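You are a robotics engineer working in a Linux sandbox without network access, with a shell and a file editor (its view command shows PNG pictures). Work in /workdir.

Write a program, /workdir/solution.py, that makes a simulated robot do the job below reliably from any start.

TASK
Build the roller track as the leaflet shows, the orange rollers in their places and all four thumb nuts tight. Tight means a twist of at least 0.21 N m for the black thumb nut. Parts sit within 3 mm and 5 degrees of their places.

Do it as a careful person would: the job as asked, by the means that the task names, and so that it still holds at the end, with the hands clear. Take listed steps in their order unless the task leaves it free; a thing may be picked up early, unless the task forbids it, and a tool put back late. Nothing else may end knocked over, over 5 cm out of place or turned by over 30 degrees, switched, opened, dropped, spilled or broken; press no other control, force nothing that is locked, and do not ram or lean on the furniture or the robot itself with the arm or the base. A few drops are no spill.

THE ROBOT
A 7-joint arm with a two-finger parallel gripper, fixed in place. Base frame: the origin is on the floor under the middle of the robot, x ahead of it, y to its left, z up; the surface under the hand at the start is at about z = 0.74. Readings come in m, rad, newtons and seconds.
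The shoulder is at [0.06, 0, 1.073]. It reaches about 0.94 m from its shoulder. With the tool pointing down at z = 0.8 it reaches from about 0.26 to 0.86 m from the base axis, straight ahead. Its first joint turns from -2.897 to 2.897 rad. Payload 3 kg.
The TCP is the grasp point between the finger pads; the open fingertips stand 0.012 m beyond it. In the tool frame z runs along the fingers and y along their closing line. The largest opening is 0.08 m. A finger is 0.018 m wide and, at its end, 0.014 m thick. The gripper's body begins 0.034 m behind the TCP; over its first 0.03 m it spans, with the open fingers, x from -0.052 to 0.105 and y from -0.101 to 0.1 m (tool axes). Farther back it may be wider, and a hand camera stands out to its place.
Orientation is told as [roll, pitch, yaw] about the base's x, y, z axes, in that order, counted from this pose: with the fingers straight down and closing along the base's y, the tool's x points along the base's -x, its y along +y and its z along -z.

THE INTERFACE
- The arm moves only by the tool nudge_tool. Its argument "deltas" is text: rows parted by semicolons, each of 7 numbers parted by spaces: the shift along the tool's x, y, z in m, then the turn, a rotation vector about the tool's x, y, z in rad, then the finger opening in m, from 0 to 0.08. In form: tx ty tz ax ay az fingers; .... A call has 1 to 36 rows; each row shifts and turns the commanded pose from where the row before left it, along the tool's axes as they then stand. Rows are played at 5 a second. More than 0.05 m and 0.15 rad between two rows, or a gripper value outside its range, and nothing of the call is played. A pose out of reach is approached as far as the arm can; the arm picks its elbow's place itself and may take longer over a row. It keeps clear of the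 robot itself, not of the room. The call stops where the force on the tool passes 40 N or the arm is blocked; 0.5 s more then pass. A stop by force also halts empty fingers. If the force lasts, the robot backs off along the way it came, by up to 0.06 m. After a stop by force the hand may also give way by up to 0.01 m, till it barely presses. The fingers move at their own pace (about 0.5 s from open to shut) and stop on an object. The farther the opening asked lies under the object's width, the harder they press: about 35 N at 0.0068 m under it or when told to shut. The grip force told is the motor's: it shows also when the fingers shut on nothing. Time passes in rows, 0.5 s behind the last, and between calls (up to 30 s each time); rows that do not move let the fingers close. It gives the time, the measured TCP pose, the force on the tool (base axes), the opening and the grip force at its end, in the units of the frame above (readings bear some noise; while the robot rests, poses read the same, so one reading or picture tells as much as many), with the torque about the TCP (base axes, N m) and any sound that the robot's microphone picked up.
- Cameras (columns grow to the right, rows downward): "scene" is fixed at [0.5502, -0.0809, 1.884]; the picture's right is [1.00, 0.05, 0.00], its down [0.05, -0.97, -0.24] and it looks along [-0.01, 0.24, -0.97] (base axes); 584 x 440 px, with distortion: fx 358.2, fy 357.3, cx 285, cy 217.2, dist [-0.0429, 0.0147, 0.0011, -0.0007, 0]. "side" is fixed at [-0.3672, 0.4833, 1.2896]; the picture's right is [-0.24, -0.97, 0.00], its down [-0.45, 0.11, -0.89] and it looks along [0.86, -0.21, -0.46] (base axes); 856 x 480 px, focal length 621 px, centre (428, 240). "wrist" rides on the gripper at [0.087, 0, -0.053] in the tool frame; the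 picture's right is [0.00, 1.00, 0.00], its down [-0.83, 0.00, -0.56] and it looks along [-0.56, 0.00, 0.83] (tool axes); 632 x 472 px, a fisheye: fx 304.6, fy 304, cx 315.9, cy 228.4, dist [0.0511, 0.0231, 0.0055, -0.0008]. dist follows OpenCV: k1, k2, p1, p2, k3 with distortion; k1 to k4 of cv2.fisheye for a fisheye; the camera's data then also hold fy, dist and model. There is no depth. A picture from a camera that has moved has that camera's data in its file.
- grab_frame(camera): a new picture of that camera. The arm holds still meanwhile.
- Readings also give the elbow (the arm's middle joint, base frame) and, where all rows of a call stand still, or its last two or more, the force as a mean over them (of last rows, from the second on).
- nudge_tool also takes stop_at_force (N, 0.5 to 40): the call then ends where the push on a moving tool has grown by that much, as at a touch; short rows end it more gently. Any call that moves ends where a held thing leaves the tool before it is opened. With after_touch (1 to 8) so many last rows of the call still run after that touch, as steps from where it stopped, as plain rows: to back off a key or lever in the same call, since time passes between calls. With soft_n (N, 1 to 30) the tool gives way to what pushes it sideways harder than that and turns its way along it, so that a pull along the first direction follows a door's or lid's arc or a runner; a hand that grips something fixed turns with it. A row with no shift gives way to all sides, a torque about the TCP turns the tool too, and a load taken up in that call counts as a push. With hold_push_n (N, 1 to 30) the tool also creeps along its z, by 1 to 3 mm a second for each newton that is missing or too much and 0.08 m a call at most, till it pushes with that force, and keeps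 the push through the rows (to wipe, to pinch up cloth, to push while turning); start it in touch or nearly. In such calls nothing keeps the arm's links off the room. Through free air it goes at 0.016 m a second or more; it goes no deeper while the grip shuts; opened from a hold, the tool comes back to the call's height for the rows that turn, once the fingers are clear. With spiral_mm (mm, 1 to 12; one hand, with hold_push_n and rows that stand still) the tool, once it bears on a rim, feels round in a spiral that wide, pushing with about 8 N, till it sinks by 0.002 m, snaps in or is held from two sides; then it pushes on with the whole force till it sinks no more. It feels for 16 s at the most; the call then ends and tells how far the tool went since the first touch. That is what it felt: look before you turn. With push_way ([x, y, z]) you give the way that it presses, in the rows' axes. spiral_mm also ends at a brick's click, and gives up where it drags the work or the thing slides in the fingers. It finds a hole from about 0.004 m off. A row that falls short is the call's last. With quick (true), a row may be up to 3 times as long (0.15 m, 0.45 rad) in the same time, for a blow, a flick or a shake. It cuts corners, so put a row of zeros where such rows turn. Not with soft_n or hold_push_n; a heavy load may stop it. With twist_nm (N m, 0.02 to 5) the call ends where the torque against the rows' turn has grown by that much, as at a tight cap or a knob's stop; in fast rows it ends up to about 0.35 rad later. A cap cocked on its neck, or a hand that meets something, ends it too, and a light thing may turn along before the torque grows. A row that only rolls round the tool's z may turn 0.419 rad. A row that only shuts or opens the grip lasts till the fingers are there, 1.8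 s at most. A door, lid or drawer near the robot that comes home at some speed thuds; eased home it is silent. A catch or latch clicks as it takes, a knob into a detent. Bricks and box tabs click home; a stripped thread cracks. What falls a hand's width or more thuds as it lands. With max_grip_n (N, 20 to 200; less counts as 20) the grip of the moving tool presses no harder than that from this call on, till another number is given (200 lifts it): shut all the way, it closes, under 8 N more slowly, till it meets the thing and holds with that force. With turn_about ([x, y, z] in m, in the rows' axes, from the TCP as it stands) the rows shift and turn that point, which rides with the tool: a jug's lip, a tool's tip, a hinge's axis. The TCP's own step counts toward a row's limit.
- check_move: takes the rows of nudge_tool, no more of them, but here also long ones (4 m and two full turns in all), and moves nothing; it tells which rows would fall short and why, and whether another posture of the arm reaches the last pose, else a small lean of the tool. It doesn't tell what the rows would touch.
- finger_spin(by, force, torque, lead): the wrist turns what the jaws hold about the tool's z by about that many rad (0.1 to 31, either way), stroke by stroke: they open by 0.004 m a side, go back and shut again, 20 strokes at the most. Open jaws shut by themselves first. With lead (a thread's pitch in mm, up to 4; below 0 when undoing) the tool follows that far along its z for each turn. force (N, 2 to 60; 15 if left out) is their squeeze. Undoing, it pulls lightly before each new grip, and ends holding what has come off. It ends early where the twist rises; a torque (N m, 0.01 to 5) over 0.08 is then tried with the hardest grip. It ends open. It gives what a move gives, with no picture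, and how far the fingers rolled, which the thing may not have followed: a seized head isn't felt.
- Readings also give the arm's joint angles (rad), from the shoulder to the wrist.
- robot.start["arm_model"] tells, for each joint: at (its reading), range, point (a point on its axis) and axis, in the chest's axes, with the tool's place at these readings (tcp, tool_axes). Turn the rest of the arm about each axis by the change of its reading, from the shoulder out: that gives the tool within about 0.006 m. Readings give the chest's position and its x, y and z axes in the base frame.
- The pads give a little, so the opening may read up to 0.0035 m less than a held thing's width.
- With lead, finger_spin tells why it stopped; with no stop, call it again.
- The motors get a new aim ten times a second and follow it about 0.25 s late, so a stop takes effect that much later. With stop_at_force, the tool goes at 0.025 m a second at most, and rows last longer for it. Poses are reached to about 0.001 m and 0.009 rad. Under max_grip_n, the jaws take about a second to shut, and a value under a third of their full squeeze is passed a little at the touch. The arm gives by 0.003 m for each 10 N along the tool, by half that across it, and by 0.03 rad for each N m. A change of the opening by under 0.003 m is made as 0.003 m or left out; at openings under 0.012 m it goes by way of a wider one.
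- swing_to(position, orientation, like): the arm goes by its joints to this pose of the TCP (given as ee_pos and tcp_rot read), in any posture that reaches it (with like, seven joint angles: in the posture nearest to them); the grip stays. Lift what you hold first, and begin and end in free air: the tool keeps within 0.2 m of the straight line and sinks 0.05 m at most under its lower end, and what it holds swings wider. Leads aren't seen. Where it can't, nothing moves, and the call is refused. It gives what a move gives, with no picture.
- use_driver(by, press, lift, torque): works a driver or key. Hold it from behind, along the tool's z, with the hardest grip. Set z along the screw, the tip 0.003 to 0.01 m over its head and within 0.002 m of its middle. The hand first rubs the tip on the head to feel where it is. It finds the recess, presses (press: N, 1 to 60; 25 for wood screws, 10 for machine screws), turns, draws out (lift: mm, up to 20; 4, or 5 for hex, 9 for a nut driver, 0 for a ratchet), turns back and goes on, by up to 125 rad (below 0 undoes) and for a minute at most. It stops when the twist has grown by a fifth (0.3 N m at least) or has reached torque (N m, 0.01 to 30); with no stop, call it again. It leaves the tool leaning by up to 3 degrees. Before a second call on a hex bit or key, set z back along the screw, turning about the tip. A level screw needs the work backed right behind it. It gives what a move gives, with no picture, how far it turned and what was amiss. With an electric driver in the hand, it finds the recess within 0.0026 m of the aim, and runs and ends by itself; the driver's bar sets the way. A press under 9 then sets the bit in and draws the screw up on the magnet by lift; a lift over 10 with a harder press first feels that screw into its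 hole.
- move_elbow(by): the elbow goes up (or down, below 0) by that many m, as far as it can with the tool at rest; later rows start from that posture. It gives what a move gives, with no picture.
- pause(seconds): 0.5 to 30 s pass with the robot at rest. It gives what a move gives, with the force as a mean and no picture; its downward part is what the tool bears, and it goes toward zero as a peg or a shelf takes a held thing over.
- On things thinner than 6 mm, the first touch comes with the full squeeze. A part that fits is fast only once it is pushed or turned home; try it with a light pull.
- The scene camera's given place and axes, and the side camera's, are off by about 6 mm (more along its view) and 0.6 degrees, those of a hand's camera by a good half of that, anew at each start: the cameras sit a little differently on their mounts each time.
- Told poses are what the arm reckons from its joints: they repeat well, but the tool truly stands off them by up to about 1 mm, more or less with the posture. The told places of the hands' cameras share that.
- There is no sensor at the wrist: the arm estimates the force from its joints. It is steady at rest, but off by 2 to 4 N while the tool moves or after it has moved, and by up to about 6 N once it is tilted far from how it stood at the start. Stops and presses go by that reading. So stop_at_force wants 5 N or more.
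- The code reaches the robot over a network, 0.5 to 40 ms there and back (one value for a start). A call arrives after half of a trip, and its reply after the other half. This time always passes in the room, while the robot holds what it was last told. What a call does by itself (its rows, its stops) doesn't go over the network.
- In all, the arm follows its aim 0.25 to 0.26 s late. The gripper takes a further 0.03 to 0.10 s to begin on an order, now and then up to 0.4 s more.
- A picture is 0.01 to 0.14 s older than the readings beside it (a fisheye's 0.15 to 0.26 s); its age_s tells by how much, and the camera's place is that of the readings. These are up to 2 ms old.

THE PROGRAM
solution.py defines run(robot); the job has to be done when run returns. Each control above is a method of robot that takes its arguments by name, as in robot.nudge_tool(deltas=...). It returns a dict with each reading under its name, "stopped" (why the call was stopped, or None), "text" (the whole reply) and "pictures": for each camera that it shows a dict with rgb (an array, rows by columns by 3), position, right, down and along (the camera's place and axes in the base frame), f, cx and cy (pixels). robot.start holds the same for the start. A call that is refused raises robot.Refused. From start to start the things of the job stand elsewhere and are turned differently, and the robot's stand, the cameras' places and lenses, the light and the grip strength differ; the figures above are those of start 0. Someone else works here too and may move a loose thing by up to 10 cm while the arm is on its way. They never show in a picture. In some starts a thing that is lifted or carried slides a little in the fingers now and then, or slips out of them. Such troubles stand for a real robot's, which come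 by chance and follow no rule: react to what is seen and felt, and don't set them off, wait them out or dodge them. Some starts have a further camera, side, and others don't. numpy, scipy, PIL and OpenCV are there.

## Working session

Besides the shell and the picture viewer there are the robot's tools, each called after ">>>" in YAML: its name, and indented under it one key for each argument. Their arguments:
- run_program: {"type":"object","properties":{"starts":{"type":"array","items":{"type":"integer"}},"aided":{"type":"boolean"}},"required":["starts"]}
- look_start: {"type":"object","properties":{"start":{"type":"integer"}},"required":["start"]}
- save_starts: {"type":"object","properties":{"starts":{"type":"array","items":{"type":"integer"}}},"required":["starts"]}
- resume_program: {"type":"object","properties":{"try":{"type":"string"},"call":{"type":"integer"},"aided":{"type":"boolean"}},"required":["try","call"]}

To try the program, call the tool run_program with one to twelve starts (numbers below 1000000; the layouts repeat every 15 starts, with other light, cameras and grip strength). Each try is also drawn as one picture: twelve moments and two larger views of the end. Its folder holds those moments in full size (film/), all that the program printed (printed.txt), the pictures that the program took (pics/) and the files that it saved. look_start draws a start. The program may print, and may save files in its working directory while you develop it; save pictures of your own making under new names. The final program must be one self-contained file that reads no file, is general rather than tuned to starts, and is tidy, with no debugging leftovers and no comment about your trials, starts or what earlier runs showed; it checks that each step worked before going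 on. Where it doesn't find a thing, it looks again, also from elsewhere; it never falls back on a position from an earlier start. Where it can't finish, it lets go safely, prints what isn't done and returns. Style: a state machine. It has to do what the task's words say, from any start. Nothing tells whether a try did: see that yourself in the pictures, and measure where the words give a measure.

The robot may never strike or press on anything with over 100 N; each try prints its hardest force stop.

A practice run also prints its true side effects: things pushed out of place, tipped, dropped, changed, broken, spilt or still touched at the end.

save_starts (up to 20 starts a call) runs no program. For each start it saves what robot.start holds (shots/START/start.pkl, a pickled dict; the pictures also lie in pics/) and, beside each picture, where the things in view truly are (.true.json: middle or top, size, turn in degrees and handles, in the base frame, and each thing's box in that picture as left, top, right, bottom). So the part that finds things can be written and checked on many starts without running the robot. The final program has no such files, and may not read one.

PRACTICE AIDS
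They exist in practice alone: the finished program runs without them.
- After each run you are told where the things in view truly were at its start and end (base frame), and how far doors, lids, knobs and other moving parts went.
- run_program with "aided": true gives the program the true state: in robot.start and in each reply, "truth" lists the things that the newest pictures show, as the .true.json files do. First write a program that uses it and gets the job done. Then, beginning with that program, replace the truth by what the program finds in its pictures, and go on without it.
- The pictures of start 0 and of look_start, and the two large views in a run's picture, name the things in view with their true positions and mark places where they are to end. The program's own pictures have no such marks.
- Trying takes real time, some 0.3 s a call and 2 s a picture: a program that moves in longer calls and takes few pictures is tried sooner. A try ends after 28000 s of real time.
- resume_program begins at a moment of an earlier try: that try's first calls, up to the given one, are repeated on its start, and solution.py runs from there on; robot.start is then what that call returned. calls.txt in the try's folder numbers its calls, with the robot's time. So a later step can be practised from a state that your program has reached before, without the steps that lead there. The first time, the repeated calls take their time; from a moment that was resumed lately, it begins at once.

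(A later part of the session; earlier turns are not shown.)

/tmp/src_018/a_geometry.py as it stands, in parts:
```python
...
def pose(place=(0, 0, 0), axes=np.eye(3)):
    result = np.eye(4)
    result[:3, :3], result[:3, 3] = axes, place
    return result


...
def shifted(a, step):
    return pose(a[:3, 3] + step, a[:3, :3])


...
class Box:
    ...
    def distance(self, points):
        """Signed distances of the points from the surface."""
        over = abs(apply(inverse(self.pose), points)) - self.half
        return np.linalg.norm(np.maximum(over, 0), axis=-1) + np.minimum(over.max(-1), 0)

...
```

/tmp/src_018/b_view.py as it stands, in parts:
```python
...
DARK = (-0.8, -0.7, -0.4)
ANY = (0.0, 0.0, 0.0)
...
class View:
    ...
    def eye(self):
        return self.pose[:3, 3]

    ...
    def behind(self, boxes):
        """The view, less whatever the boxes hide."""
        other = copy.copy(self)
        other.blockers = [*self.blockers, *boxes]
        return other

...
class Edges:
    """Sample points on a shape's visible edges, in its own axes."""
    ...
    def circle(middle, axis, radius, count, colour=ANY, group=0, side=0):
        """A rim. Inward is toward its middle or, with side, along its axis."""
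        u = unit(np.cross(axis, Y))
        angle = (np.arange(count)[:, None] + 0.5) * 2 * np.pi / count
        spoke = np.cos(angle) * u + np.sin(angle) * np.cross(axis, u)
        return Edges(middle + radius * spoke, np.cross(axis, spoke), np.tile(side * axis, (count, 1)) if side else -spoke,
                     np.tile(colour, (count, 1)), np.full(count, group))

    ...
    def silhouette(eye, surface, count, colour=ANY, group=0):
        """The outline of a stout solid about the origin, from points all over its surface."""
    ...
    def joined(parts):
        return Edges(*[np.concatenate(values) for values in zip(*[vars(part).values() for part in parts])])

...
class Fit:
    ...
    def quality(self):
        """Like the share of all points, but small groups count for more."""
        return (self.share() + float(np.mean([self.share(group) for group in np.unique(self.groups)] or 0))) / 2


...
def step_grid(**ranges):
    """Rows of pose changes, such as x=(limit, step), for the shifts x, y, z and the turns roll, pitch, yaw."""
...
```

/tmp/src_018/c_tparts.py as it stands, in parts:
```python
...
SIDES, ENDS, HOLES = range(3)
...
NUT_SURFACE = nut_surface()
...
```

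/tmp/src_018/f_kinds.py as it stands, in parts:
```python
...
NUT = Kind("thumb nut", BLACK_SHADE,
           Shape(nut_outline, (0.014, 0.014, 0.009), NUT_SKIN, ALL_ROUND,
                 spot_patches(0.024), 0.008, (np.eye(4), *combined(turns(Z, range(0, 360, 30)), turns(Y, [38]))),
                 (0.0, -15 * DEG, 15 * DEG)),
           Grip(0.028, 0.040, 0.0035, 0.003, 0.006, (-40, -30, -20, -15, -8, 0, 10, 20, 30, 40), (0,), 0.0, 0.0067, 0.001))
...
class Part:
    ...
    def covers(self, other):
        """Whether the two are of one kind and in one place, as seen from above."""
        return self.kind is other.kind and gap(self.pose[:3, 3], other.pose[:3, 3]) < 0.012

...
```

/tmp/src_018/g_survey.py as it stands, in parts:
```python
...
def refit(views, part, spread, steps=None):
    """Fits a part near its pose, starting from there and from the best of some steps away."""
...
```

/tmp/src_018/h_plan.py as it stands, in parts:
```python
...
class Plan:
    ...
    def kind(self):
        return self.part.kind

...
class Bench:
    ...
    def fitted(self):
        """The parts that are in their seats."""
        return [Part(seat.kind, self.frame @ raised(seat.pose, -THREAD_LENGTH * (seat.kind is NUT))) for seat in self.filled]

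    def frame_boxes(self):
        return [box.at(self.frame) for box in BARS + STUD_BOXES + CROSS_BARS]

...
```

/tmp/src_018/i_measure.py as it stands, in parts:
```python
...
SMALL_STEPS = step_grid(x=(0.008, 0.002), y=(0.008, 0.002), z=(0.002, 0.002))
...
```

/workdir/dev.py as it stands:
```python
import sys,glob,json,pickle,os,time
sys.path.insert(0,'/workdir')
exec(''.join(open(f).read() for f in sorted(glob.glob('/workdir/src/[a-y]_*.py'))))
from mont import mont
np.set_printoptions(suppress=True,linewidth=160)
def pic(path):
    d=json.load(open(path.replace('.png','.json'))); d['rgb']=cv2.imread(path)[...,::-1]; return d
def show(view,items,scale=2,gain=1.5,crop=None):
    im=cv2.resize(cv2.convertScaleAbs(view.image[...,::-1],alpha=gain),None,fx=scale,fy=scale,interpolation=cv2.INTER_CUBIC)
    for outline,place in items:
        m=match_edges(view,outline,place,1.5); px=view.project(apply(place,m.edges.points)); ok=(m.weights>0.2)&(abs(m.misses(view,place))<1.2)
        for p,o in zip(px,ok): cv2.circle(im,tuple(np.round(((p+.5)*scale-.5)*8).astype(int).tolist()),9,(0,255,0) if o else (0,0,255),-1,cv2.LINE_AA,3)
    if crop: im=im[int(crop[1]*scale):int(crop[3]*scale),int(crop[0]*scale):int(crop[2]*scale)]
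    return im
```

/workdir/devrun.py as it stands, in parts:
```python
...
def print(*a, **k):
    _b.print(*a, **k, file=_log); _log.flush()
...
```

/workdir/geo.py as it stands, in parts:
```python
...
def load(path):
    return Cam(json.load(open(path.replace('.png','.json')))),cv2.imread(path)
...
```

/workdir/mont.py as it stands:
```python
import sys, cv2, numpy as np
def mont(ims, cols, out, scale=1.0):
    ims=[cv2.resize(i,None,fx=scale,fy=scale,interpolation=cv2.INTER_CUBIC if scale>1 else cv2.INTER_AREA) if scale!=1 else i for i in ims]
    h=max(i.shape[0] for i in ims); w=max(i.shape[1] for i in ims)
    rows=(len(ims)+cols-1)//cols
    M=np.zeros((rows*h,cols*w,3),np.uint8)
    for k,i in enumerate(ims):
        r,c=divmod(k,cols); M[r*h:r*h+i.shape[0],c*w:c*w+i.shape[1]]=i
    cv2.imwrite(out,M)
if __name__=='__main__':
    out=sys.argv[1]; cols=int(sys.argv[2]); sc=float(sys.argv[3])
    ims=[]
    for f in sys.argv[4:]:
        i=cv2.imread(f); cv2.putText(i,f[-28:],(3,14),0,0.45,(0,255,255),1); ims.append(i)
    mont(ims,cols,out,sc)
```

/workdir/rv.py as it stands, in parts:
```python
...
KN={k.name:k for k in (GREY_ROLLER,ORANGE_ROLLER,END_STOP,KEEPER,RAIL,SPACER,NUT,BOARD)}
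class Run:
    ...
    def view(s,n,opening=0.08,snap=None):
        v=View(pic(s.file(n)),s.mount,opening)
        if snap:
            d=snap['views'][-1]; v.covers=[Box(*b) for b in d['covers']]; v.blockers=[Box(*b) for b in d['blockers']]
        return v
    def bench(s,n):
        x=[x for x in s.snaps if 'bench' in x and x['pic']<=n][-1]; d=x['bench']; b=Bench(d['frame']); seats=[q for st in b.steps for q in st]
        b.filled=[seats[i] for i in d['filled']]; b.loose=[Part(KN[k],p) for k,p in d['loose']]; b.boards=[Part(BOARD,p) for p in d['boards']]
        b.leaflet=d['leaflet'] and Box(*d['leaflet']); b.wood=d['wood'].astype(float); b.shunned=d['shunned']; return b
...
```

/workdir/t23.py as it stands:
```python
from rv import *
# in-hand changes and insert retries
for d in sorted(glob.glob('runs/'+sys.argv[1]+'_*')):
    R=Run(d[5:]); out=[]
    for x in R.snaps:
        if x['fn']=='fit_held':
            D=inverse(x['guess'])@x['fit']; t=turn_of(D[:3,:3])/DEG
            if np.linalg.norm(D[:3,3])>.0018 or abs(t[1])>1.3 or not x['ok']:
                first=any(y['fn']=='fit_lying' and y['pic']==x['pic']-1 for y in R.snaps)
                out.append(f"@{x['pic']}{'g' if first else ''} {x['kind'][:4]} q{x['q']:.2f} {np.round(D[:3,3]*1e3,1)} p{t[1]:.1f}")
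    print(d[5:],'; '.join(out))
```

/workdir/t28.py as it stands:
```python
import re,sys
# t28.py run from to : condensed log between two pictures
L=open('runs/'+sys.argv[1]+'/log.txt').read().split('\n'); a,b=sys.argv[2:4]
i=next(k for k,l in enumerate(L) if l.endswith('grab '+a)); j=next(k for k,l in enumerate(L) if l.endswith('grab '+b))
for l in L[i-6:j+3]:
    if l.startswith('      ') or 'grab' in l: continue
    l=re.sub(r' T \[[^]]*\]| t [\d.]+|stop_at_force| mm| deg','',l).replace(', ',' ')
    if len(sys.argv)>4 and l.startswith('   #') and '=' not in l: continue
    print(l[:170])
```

View /workdir/v/rv.png

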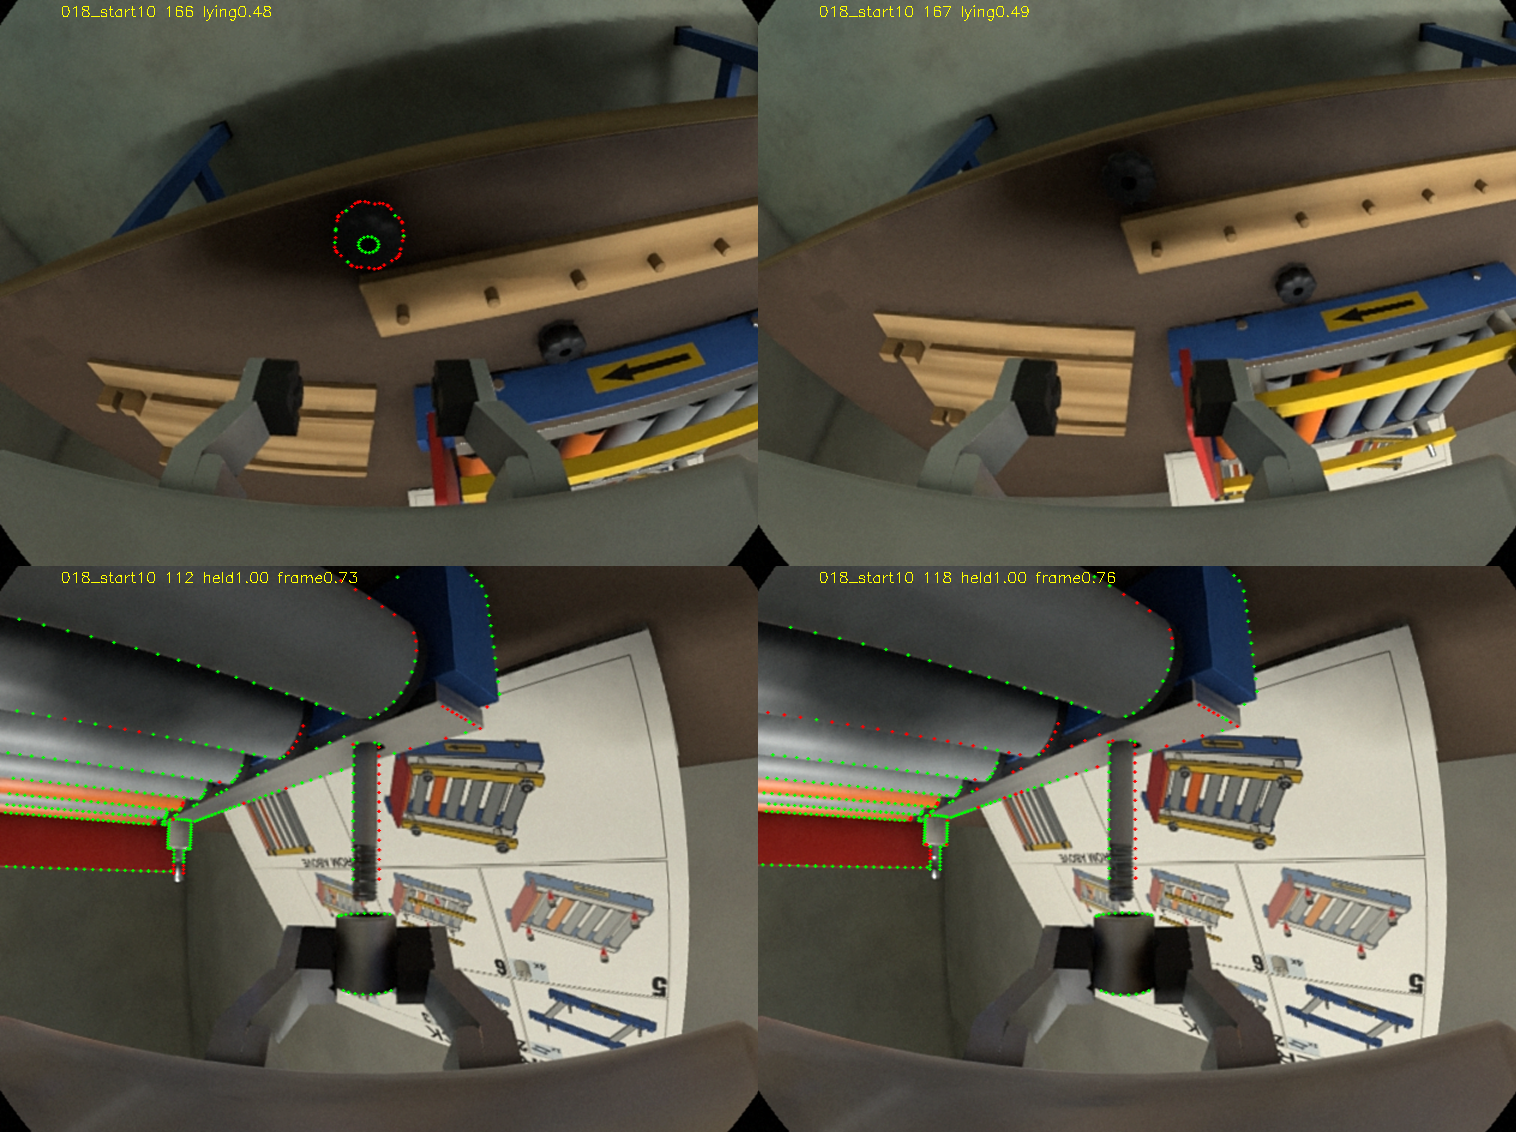

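```bash
cd /workdir && cat > t31.py <<'E'
from rv import *
import dev
G=dev.__dict__
def mk(col):
    def o(eye):
        parts = [Edges.silhouette(eye, NUT_SURFACE, 48, col, SIDES)]
        if eye[2] - 0.009 > 0.2 * np.linalg.norm(eye):
            parts.append(Edges.circle(Z * 0.009, Z, 0.0042, 16, (-1.5, -1.5, -1.5), HOLES))
        return Edges.joined(parts)
    return o
cols=[DARK,(-1.5,-.3,.7),(-2.2,0,1.4),ANY]
res={}
for d in sorted(glob.glob('runs/018_*')):
    R=Run(d[5:])
    for x in R.snaps:
        if x.get('kind')!='thumb nut': continue
        ns=range(x['pic']-len(x['views'])+1,x['pic']+1); vs=[]
        for n,dd in zip(ns,x['views']):
            v=R.view(n); v.covers=[Box(*b) for b in dd['covers']]; v.blockers=[Box(*b) for b in dd['blockers']]; vs.append(v)
        key=x['fn']+('0' if x['fn']=='fit_held' and x['guess'][2,3]<.77 else '')
        row=[]
        for c in cols:
            NUT.shape.outline=mk(c)
            f=refit(vs,Part(NUT,x['fit']),[.002,.002,.0005,.02,.02,0])
            e=refit(vs,Part(NUT,shifted(x['fit'],np.array([.03,.025,0]))),[.005,.005,.0005,.05,.05,0],SMALL_STEPS) if key=='fit_lying' else f
            row.append((f.quality(),e.quality(),np.linalg.norm(f.pose[:3,3]-x['fit'][:3,3])*1e3))
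        res.setdefault(key,[]).append(row)
for k,v in res.items():
    v=np.array(v); print(k,len(v))
    for i,c in enumerate(cols): print('  ',c,'q',np.percentile(v[:,i,0],[0,5,25,50]).round(2),'false',np.percentile(v[:,i,1],[50,90,100]).round(2) if k=='fit_lying' else '','shift',np.percentile(v[:,i,2],[50,90,100]).round(2))
E
OMP_NUM_THREADS=1 python3 t31.py
```

```text
fit_lying 58
   (-0.8, -0.7, -0.4) q [0.45 0.48 0.54 0.63] false [0.29 0.38 0.42] shift [0.09 0.29 0.5 ]
   (-1.5, -0.3, 0.7) q [0.46 0.49 0.58 0.67] false [0.26 0.32 0.37] shift [0.11 0.37 0.65]
   (-2.2, 0, 1.4) q [0.51 0.55 0.66 0.74] false [0.26 0.33 0.38] shift [0.17 0.35 0.54]
   (0.0, 0.0, 0.0) q [0.55 0.65 0.74 0.8 ] false [0.36 0.44 0.73] shift [0.16 0.36 0.9 ]
fit_held0 48
   (-0.8, -0.7, -0.4) q [0.22 0.44 0.54 0.62] false  shift [0.14 0.47 0.99]
   (-1.5, -0.3, 0.7) q [0.2  0.37 0.52 0.62] false  shift [0.16 0.41 1.12]
   (-2.2, 0, 1.4) q [0.21 0.34 0.54 0.63] false  shift [0.15 0.51 0.88]
   (0.0, 0.0, 0.0) q [0.34 0.55 0.71 0.81] false  shift [0.25 0.67 1.26]
fit_held 144
   (-0.8, -0.7, -0.4) q [0.53 0.82 0.91 0.96] false  shift [0.35 0.71 3.17]
   (-1.5, -0.3, 0.7) q [0.52 0.81 0.92 0.96] false  shift [0.37 0.82 3.77]
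   (-2.2, 0, 1.4) q [0.54 0.83 0.91 0.95] false  shift [0.36 0.84 3.28]
   (0.0, 0.0, 0.0) q [0.67 0.83 0.94 0.96] false  shift [0.36 0.73 3.3 ]
fit_seated 97
   (-0.8, -0.7, -0.4) q [0.58 0.66 0.75 0.84] false  shift [0.01 0.04 0.09]
   (-1.5, -0.3, 0.7) q [0.64 0.69 0.78 0.85] false  shift [0.05 0.1  0.17]
   (-2.2, 0, 1.4) q [0.68 0.72 0.79 0.86] false  shift [0.07 0.15 0.37]
   (0.0, 0.0, 0.0) q [0.72 0.76 0.82 0.86] false  shift [0.05 0.15 0.34]
```

```bash
cd /workdir && cat > t32.py <<'E'
from rv import *
res={}
for d in sorted(glob.glob('runs/018_*')):
    R=Run(d[5:]); frame=None
    for x in R.snaps:
        if x['fn']=='fit_frame' and x['ok']: frame=x['fit']
        if x['fn']!='fit_seated': continue
        vs=[]
        for n,dd in zip((x['pic']-1,x['pic']),x['views']):
            v=R.view(n); v.covers=[Box(*b) for b in dd['covers']]; vs.append(v)
        b=R.bench(x['pic']-1); b.frame=frame; seat=Part(KN[x['kind']],x['guess']); row=[]
        for bl in ([],b.frame_boxes()+[p.solid for p in b.fitted()+b.loose if not p.covers(seat)]):
            spread = [0.002, 0.002, 0.004, 0.05 if seat.kind.small else 0.01, 0.05, 0.015]
            f = refit([v.behind(bl) for v in vs], seat, spread, step_grid(x=(0.002, 0.002), y=(0.002, 0.002), z=(0.012, 0.002)))
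            row.append((f.quality(),Part(seat.kind,f.pose).distance(seat)*1e3,len(f.hits)))
        key=x['kind'][-6:]+('T' if x['kind']=='thumb nut' and x['guess'][2,3]<.838 else '')
        if max(row[0][1],row[1][1])>2.3 or row[1][0]<.6: print(d[-7:],x['pic'],key,np.round(row,2).tolist())
        res.setdefault(key,[]).append(row)
for k,v in res.items():
    v=np.array(v); print(k,len(v))
    for i in (0,1): print('   q',np.percentile(v[:,i,0],[0,5,25,50]).round(2),'dist',np.percentile(v[:,i,1],[50,90,100]).round(2),'n',v[:,i,2].min())
E
OMP_NUM_THREADS=1 python3 t32.py
```

```text
_start1 67 d stop [[0.7, 5.13, 190.0], [0.88, 0.82, 127.0]]
_start1 178 mb nutT [[0.83, 3.52, 128.0], [0.83, 3.52, 128.0]]
start10 87 keeper [[0.9, 1.45, 209.0], [0.9, 2.71, 152.0]]
start11 125 rail [[0.81, 1.32, 186.0], [0.79, 2.54, 143.0]]
start12 182 mb nutT [[0.58, 1.0, 128.0], [0.58, 1.0, 128.0]]
start13 161 mb nutT [[0.79, 2.3, 128.0], [0.79, 2.3, 128.0]]
start14 66 keeper [[1.0, 5.11, 207.0], [1.0, 5.11, 207.0]]
start14 128 rail [[0.84, 0.69, 191.0], [0.76, 2.58, 152.0]]
_start4 80 d stop [[0.62, 11.78, 180.0], [0.89, 19.82, 145.0]]
_start4 143 rail [[0.78, 1.9, 195.0], [0.76, 2.86, 158.0]]
_start5 131 rail [[0.59, 1.6, 188.0], [0.74, 2.38, 145.0]]
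_start7 122 rail [[0.76, 0.67, 190.0], [0.79, 2.69, 153.0]]
roller 84
   q [0.9  0.95 0.98 0.99] dist [1.11 1.66 2.21] n 169.0
   q [0.9  0.96 0.98 0.99] dist [1.11 1.66 2.21] n 162.0
d stop 14
   q [0.62 0.67 0.73 0.76] dist [ 0.74  3.98 11.78] n 160.0
   q [0.81 0.83 0.88 0.92] dist [ 0.69  1.18 19.82] n 116.0
keeper 30
   q [0.83 0.84 0.87 0.89] dist [1.08 1.52 5.11] n 184.0
   q [0.86 0.88 0.94 0.98] dist [1.17 1.78 5.11] n 128.0
spacer 48
   q [0.64 0.71 0.75 0.77] dist [0.82 1.56 1.81] n 40.0
   q [0.71 0.79 0.86 0.9 ] dist [0.86 1.56 2.23] n 18.0
rail 24
   q [0.59 0.71 0.76 0.79] dist [1.03 1.57 1.94] n 178.0
   q [0.71 0.74 0.78 0.86] dist [1.36 2.57 2.86] n 126.0
mb nut 48
   q [0.78 0.85 0.95 0.97] dist [0.85 1.19 1.46] n 97.0
   q [0.78 0.85 0.95 0.97] dist [0.85 1.19 1.46] n 97.0
mb nutT 49
   q [0.58 0.63 0.71 0.76] dist [1.18 1.77 3.52] n 128.0
   q [0.58 0.63 0.71 0.76] dist [1.18 1.78 3.52] n 128.0
```

```bash
cd /workdir && python3 t28.py 018_start4 75 80 | cut -c1-150; python3 rv.py 2 1.0 018_start4:77,78,-79,-80; sed -i 's/for bl in (\[\],b.frame_boxes()+\[p.solid for p in b.fitted()+b.loose if not p.covers(seat)\])/for bl in (b.frame_boxes()[:2],b.frame_boxes()[:2]+[p.solid for p in b.fitted()+b.loose if not p.covers(seat)])/' t32.py;  OMP_NUM_THREADS=1 python3 t32.py
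```

```text
   fit_lying @74 OK q 1.00 0.99 n 60:1.0 46:1.0 [0.6 0.9 0.0; 0.0 -0.0 0.1]
== GRASP end stop
   #225  4  [0.7625 0.016 0.8388] [0.0 -0.004 0.74] F [0.8 -0.7 1.0] w 0.0241 0.2 
   #226  1 =8.0 [0.763 0.0156 0.8089] [0.0 -0.004 0.74] F [1.1 -1.1 3.1] w 0.0241 0.1 
   #227  1  [0.7629 0.0156 0.809] [0.002 -0.004 0.74] F [1.3 -0.8 3.0] w 0.0078 38.8 
   fit_held @75 OK q 0.92 1.00 n 34:1.0 36:1.0 [-0.3 0.2 -0.0; -0.0 0.0 -0.0] [-0.2 0.1 -1.6; 0.0 0.3 -0.0]
== CARRY end stop
   #229  2  [0.7627 0.016 0.8288] [0.002 -0.002 0.74] F [1.2 -0.9 -0.3] w 0.0078 39.1 
   #230  15  [0.5851 0.206 0.9279] [0.001 0.0 0.785] F [0.5 -0.1 0.9] w 0.0078 39.1 
== ALIGN end stop
   fit_held @76 OK q 0.91 0.97 n 34:0.9 36:1.0 [0.0 0.1 -0.0; 0.0 0.0 0.0] [0.1 -0.0 -1.5; 0.0 0.4 -0.0]
   fit_frame @76 OK q 0.94 n 121:1.0 16:1.0 27:0.9 77:0.8 454:0.9 [-0.4 -0.1 0.0; 0.0 0.0 0.0]
   #232  9  [0.5852 0.2065 0.8535] [0.001 0.0 0.785] F [0.9 -2.4 -0.3] w 0.0078 38.9 
   fit_held @77 OK q 0.86 0.99 n 34:1.0 36:1.0 [0.0 -0.1 -1.6; 0.0 0.2 -0.1] [0.0 -0.1 -1.6; 0.0 0.2 -0.1]
   fit_frame @77 OK q 0.67 n 87:0.7 16:0.3 6:0.0 61:0.8 285:0.9 [0.5 -0.3 0.0; 0.0 0.0 0.1]
   #234  4  [0.5857 0.2056 0.8555] [0.002 -0.007 0.794] F [0.8 -2.1 -1.1] w 0.0078 39.1 
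== INSERT end stop
   #235  9 =14.0 [0.586 0.2057 0.8397] [0.001 -0.005 0.794] F [-0.1 -1.7 5.1] w 0.0078 38.6 
   #236  2  [0.586 0.2057 0.8397] [0.002 -0.005 0.796] F [0.2 -1.3 4.8] w 0.0078 38.9 
   fit_held @78 OK q 0.92 0.95 n 34:1.0 36:0.9 [-0.2 0.0 -0.0; 0.0 0.0 -0.0] [-0.1 -0.0 -0.7; 0.0 0.5 -0.0]
   fit_frame @78 OK q 0.80 n 83:0.8 14:0.8 6:0.5 51:0.8 257:0.9 [-0.3 0.2 0.0; 0.0 0.0 0.0]
   #238  5 =7.0 [0.5858 0.2058 0.8395] [0.002 0.0 0.798] F [-1.0 -1.5 3.1] w 0.0078 39.2 STOP
== RELEASE end stop
   #239  1  [0.5858 0.2059 0.8395] [-0.007 0.0 0.798] F [-0.7 -1.0 2.2] w 0.0237 0.1 
   #240  2  [0.5853 0.2056 0.8595] [-0.007 0.0 0.798] F [0.8 0.6 -0.5] w 0.0237 0.1 
   #241  4  [0.5851 0.2056 0.9047] [0.0 -0.007 0.797] F [0.3 -2.1 0.2] w 0.0237 0.1 
== CHECK end stop
   #243  9  [0.5425 0.2476 0.904] [0.0 -0.007 0.797] F [-0.3 -0.6 2.1] w 0.0237 0.1 
   fit_seated @80 OK q 0.62 n 112:0.5 68:0.7 [2.1 -0.1 6.8; -1.5 2.7 0.6]
!! unseated end stop @80
_start1 178 mb nutT [[0.83, 3.52, 128.0], [0.83, 3.52, 128.0]]
start12 182 mb nutT [[0.58, 1.0, 128.0], [0.58, 1.0, 128.0]]
start13 161 mb nutT [[0.79, 2.3, 128.0], [0.79, 2.3, 128.0]]
start14 66 keeper [[1.0, 5.11, 207.0], [1.0, 5.11, 207.0]]
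_start4 80 d stop [[0.83, 19.83, 156.0], [0.89, 19.82, 145.0]]
_start5 131 rail [[0.59, 1.6, 188.0], [0.59, 1.6, 188.0]]
roller 84
   q [0.9  0.95 0.98 0.99] dist [1.11 1.66 2.21] n 169.0
   q [0.9  0.95 0.98 0.99] dist [1.11 1.66 2.21] n 169.0
d stop 14
   q [0.71 0.73 0.77 0.81] dist [ 0.69  1.18 19.83] n 144.0
   q [0.81 0.83 0.88 0.92] dist [ 0.69  1.18 19.82] n 116.0
keeper 30
   q [0.83 0.84 0.87 0.89] dist [1.08 1.52 5.11] n 184.0
   q [0.83 0.84 0.87 0.89] dist [1.08 1.49 5.11] n 179.0
spacer 48
   q [0.64 0.71 0.75 0.77] dist [0.82 1.56 1.81] n 40.0
   q [0.62 0.69 0.73 0.76] dist [0.92 1.54 1.81] n 40.0
rail 24
   q [0.59 0.71 0.76 0.79] dist [1.03 1.57 1.94] n 178.0
   q [0.59 0.71 0.76 0.79] dist [1.03 1.57 1.94] n 178.0
mb nut 48
   q [0.78 0.85 0.95 0.97] dist [0.85 1.19 1.46] n 97.0
   q [0.78 0.85 0.95 0.97] dist [0.85 1.19 1.46] n 97.0
mb nutT 49
   q [0.58 0.63 0.71 0.76] dist [1.18 1.77 3.52] n 128.0
   q [0.58 0.63 0.71 0.76] dist [1.18 1.77 3.52] n 128.0
```

View /workdir/v/rv.png

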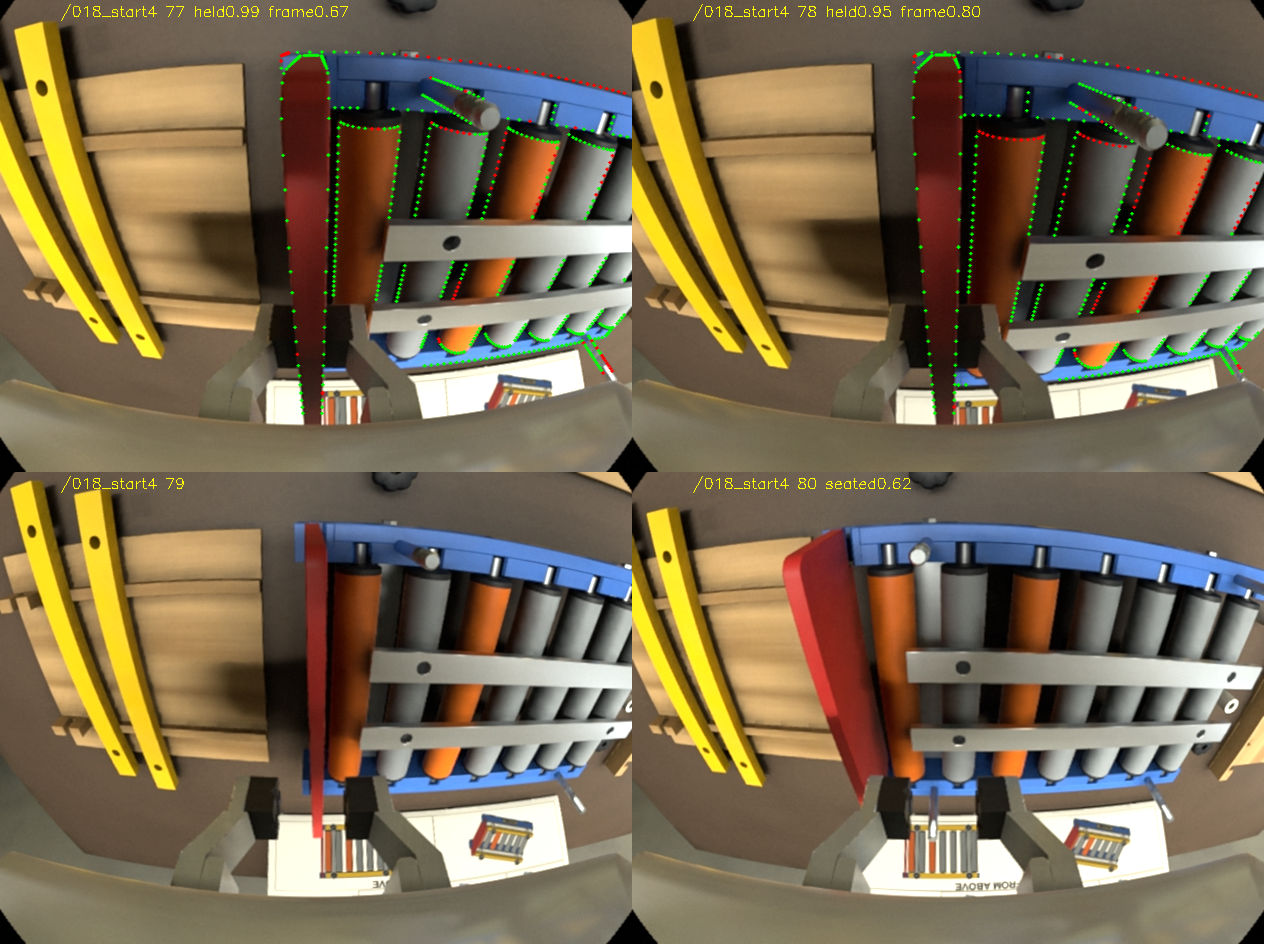

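```bash
cd /workdir && cat ed.py && python3 t23.py 018 2>&1 | cut -c1-260 | head -40
```

```text
def sub(f,a,b,n=1):
    s=open(f).read(); assert s.count(a)>=1,(f,a); open(f,'w').write(s.replace(a,b) if n==0 else s.replace(a,b,n))
def cut(f,a,b,new):
    s=open(f).read(); i=s.index(a); j=s.index(b,i+1) if b else len(s); open(f,'w').write(s[:i]+new+s[j:])
018_start1 @62g end  q0.86 [-2.3  0.2 -0.1] p0.4; @105 spac q0.78 [-0.1  0.2 -2.6] p-0.4; @138 rail q1.00 [-0.1  0.1 -3.8] p3.1; @144g thum q0.45 [-0.3  0.1 -0. ] p-0.3
018_start10 @29 oran q0.98 [ 0.3 -0.1  1. ] p-1.3
018_start11 @29 grey q0.95 [0.  0.1 0.6] p-2.7; @146g thum q0.59 [-4.9  0.  -5.2] p-0.7; @147 thum q0.94 [0.1 0.1 5.2] p0.3; @156g thum q0.20 [-0.2  0.2 -0. ] p0.2
018_start12 @15 grey q1.00 [ 0.  -0.   0.7] p-2.5; @39 oran q1.00 [-0.   0.1  0.6] p-2.5; @49 grey q0.98 [-0.8 -0.1  2.1] p-2.1; @52 grey q0.98 [ 0.2 -0.   1.4] p-1.9; @69 grey q0.99 [-0.  -0.   0.4] p-2.2; @92 keep q0.80 [ 0.2 -0.   1.8] p-3.2; @137 rail q0.7
018_start13 @36 grey q1.00 [ 0.  -0.   0.5] p-2.4; @46 oran q1.00 [ 0.  -0.   0.6] p-2.4; @110 spac q0.73 [-0.3  0.2 -4.3] p-0.3; @129 rail q0.85 [-0.2  0.1 -2.8] p2.9; @154g thum q0.47 [0.3 0.3 0. ] p-0.3; @163g thum q0.45 [-0.4  0.2 -0. ] p-0.3; @175 thum q1
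018_start14 @71 end  q0.96 [-0.  -0.1 -1.9] p-0.2
018_start2 @110g spac q0.77 [ 0.6  0.4 -2. ] p-0.1
018_start4 @82g end  q1.00 [0.1 0.1 1.9] p2.3; @145g thum q0.50 [-0.5  0.2 -0.1] p-0.6
018_start5 @57 grey q1.00 [-0.  -0.   0.3] p-2.0; @64g end  q0.96 [-1.2  0.4 -2.3] p0.6; @74 keep q0.97 [ 0.1  0.  -2.4] p4.8; @126g rail q0.83 [-0.8  0.4 -1.9] p0.9
018_start6 @61g end  q0.99 [ 0.1 -0.5 -4.7] p-0.1; @96g spac q0.94 [1.8 0.4 0.6] p0.4; @103g spac q0.41 [-0.4  0.3 -0. ] p-0.1; @125g thum q0.48 [1.2 0.4 0.1] p0.4
018_start7 
018_start9 @29 oran q1.00 [0.1 0.1 0.7] p-2.4; @39 grey q0.98 [ 0.  -0.   0.5] p-2.6; @49 grey q0.96 [ 0.1 -0.   0.7] p-2.3; @131 rail q0.72 [-0.2  0.1 -1.2] p3.7; @172 thum q0.70 [ 0.  -0.2  0.5] p1.3; @178g thum q0.48 [0.1 0.3 0. ] p-0.2
```

```bash
cd /workdir && python3 - <<'E'
import json,glob
d=json.load(open(glob.glob('shots/1/pics/*scene.true.json')[0])); print(type(d), (d if isinstance(d,list) else d['things'])[:2] if not isinstance(d,dict) or 'things' in d else list(d)[:5])
E
cat > t33.py <<'E'
from rv import *
for d in sorted(glob.glob('runs/'+sys.argv[1]+'_*')):
    R=Run(d[5:]); s=int(d.split('start')[1]); T=json.load(open(glob.glob(f'shots/{s%15}/pics/*scene.true.json')[0])); T=T['things'] if isinstance(T,dict) else T
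    b=next(x for x in R.snaps if x['fn']=='survey')['bench']; P=np.array([p[:2,3] for k,p in b['loose']]+[b['frame'][:2,3]])
    out=[]
    for t in T:
        c=np.array((t.get('middle') or t.get('top'))[:2]); e=np.linalg.norm(P-c,axis=1).min()
        if e>0.006: out.append('%s %.0f'%(t['name'],e*1e3))
    print(d[5:],len(b['loose']),out)
E
python3 t33.py 018
```

```text
<class 'dict'> [{'name': 'track frame', 'centre': [0.63, 0.411, 0.789], 'size': [0.322, 0.228, 0.099], 'yaw': -45.0, 'tilt': 0, 'foot_top_z': [0.74, 0.839], 'box': [175, 121, 339, 254]}, {'name': 'grey track roller', 'centre': [0.282, 0.547, 0.766], 'size': [0.028, 0.028, 0.206], 'yaw': 54.0, 'tilt': 90, 'foot_top_z': [0.752, 0.78], 'box': [80, 201, 142, 219]}]Traceback (most recent call last):
  File "/workdir/t33.py", line 7, in <module>
    c=np.array((t.get('middle') or t.get('top'))[:2]); e=np.linalg.norm(P-c,axis=1).min()
               ~~~~~~~~~~~~~~~~~~~~~~~~~~~~~~~~~^^^^
TypeError: 'NoneType' object is not subscriptable
```

```bash
cd /workdir && sed -i "s/(t.get('middle') or t.get('top'))\[:2\]/t['centre'][:2]/" t33.py && python3 t33.py 018
```

```text
018_start1 20 []
018_start10 20 []
018_start11 20 []
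018_start12 20 []
018_start13 20 []
018_start14 20 []
018_start2 20 []
018_start4 20 []
018_start5 20 []
018_start6 20 []
018_start7 20 []
018_start9 20 []
```

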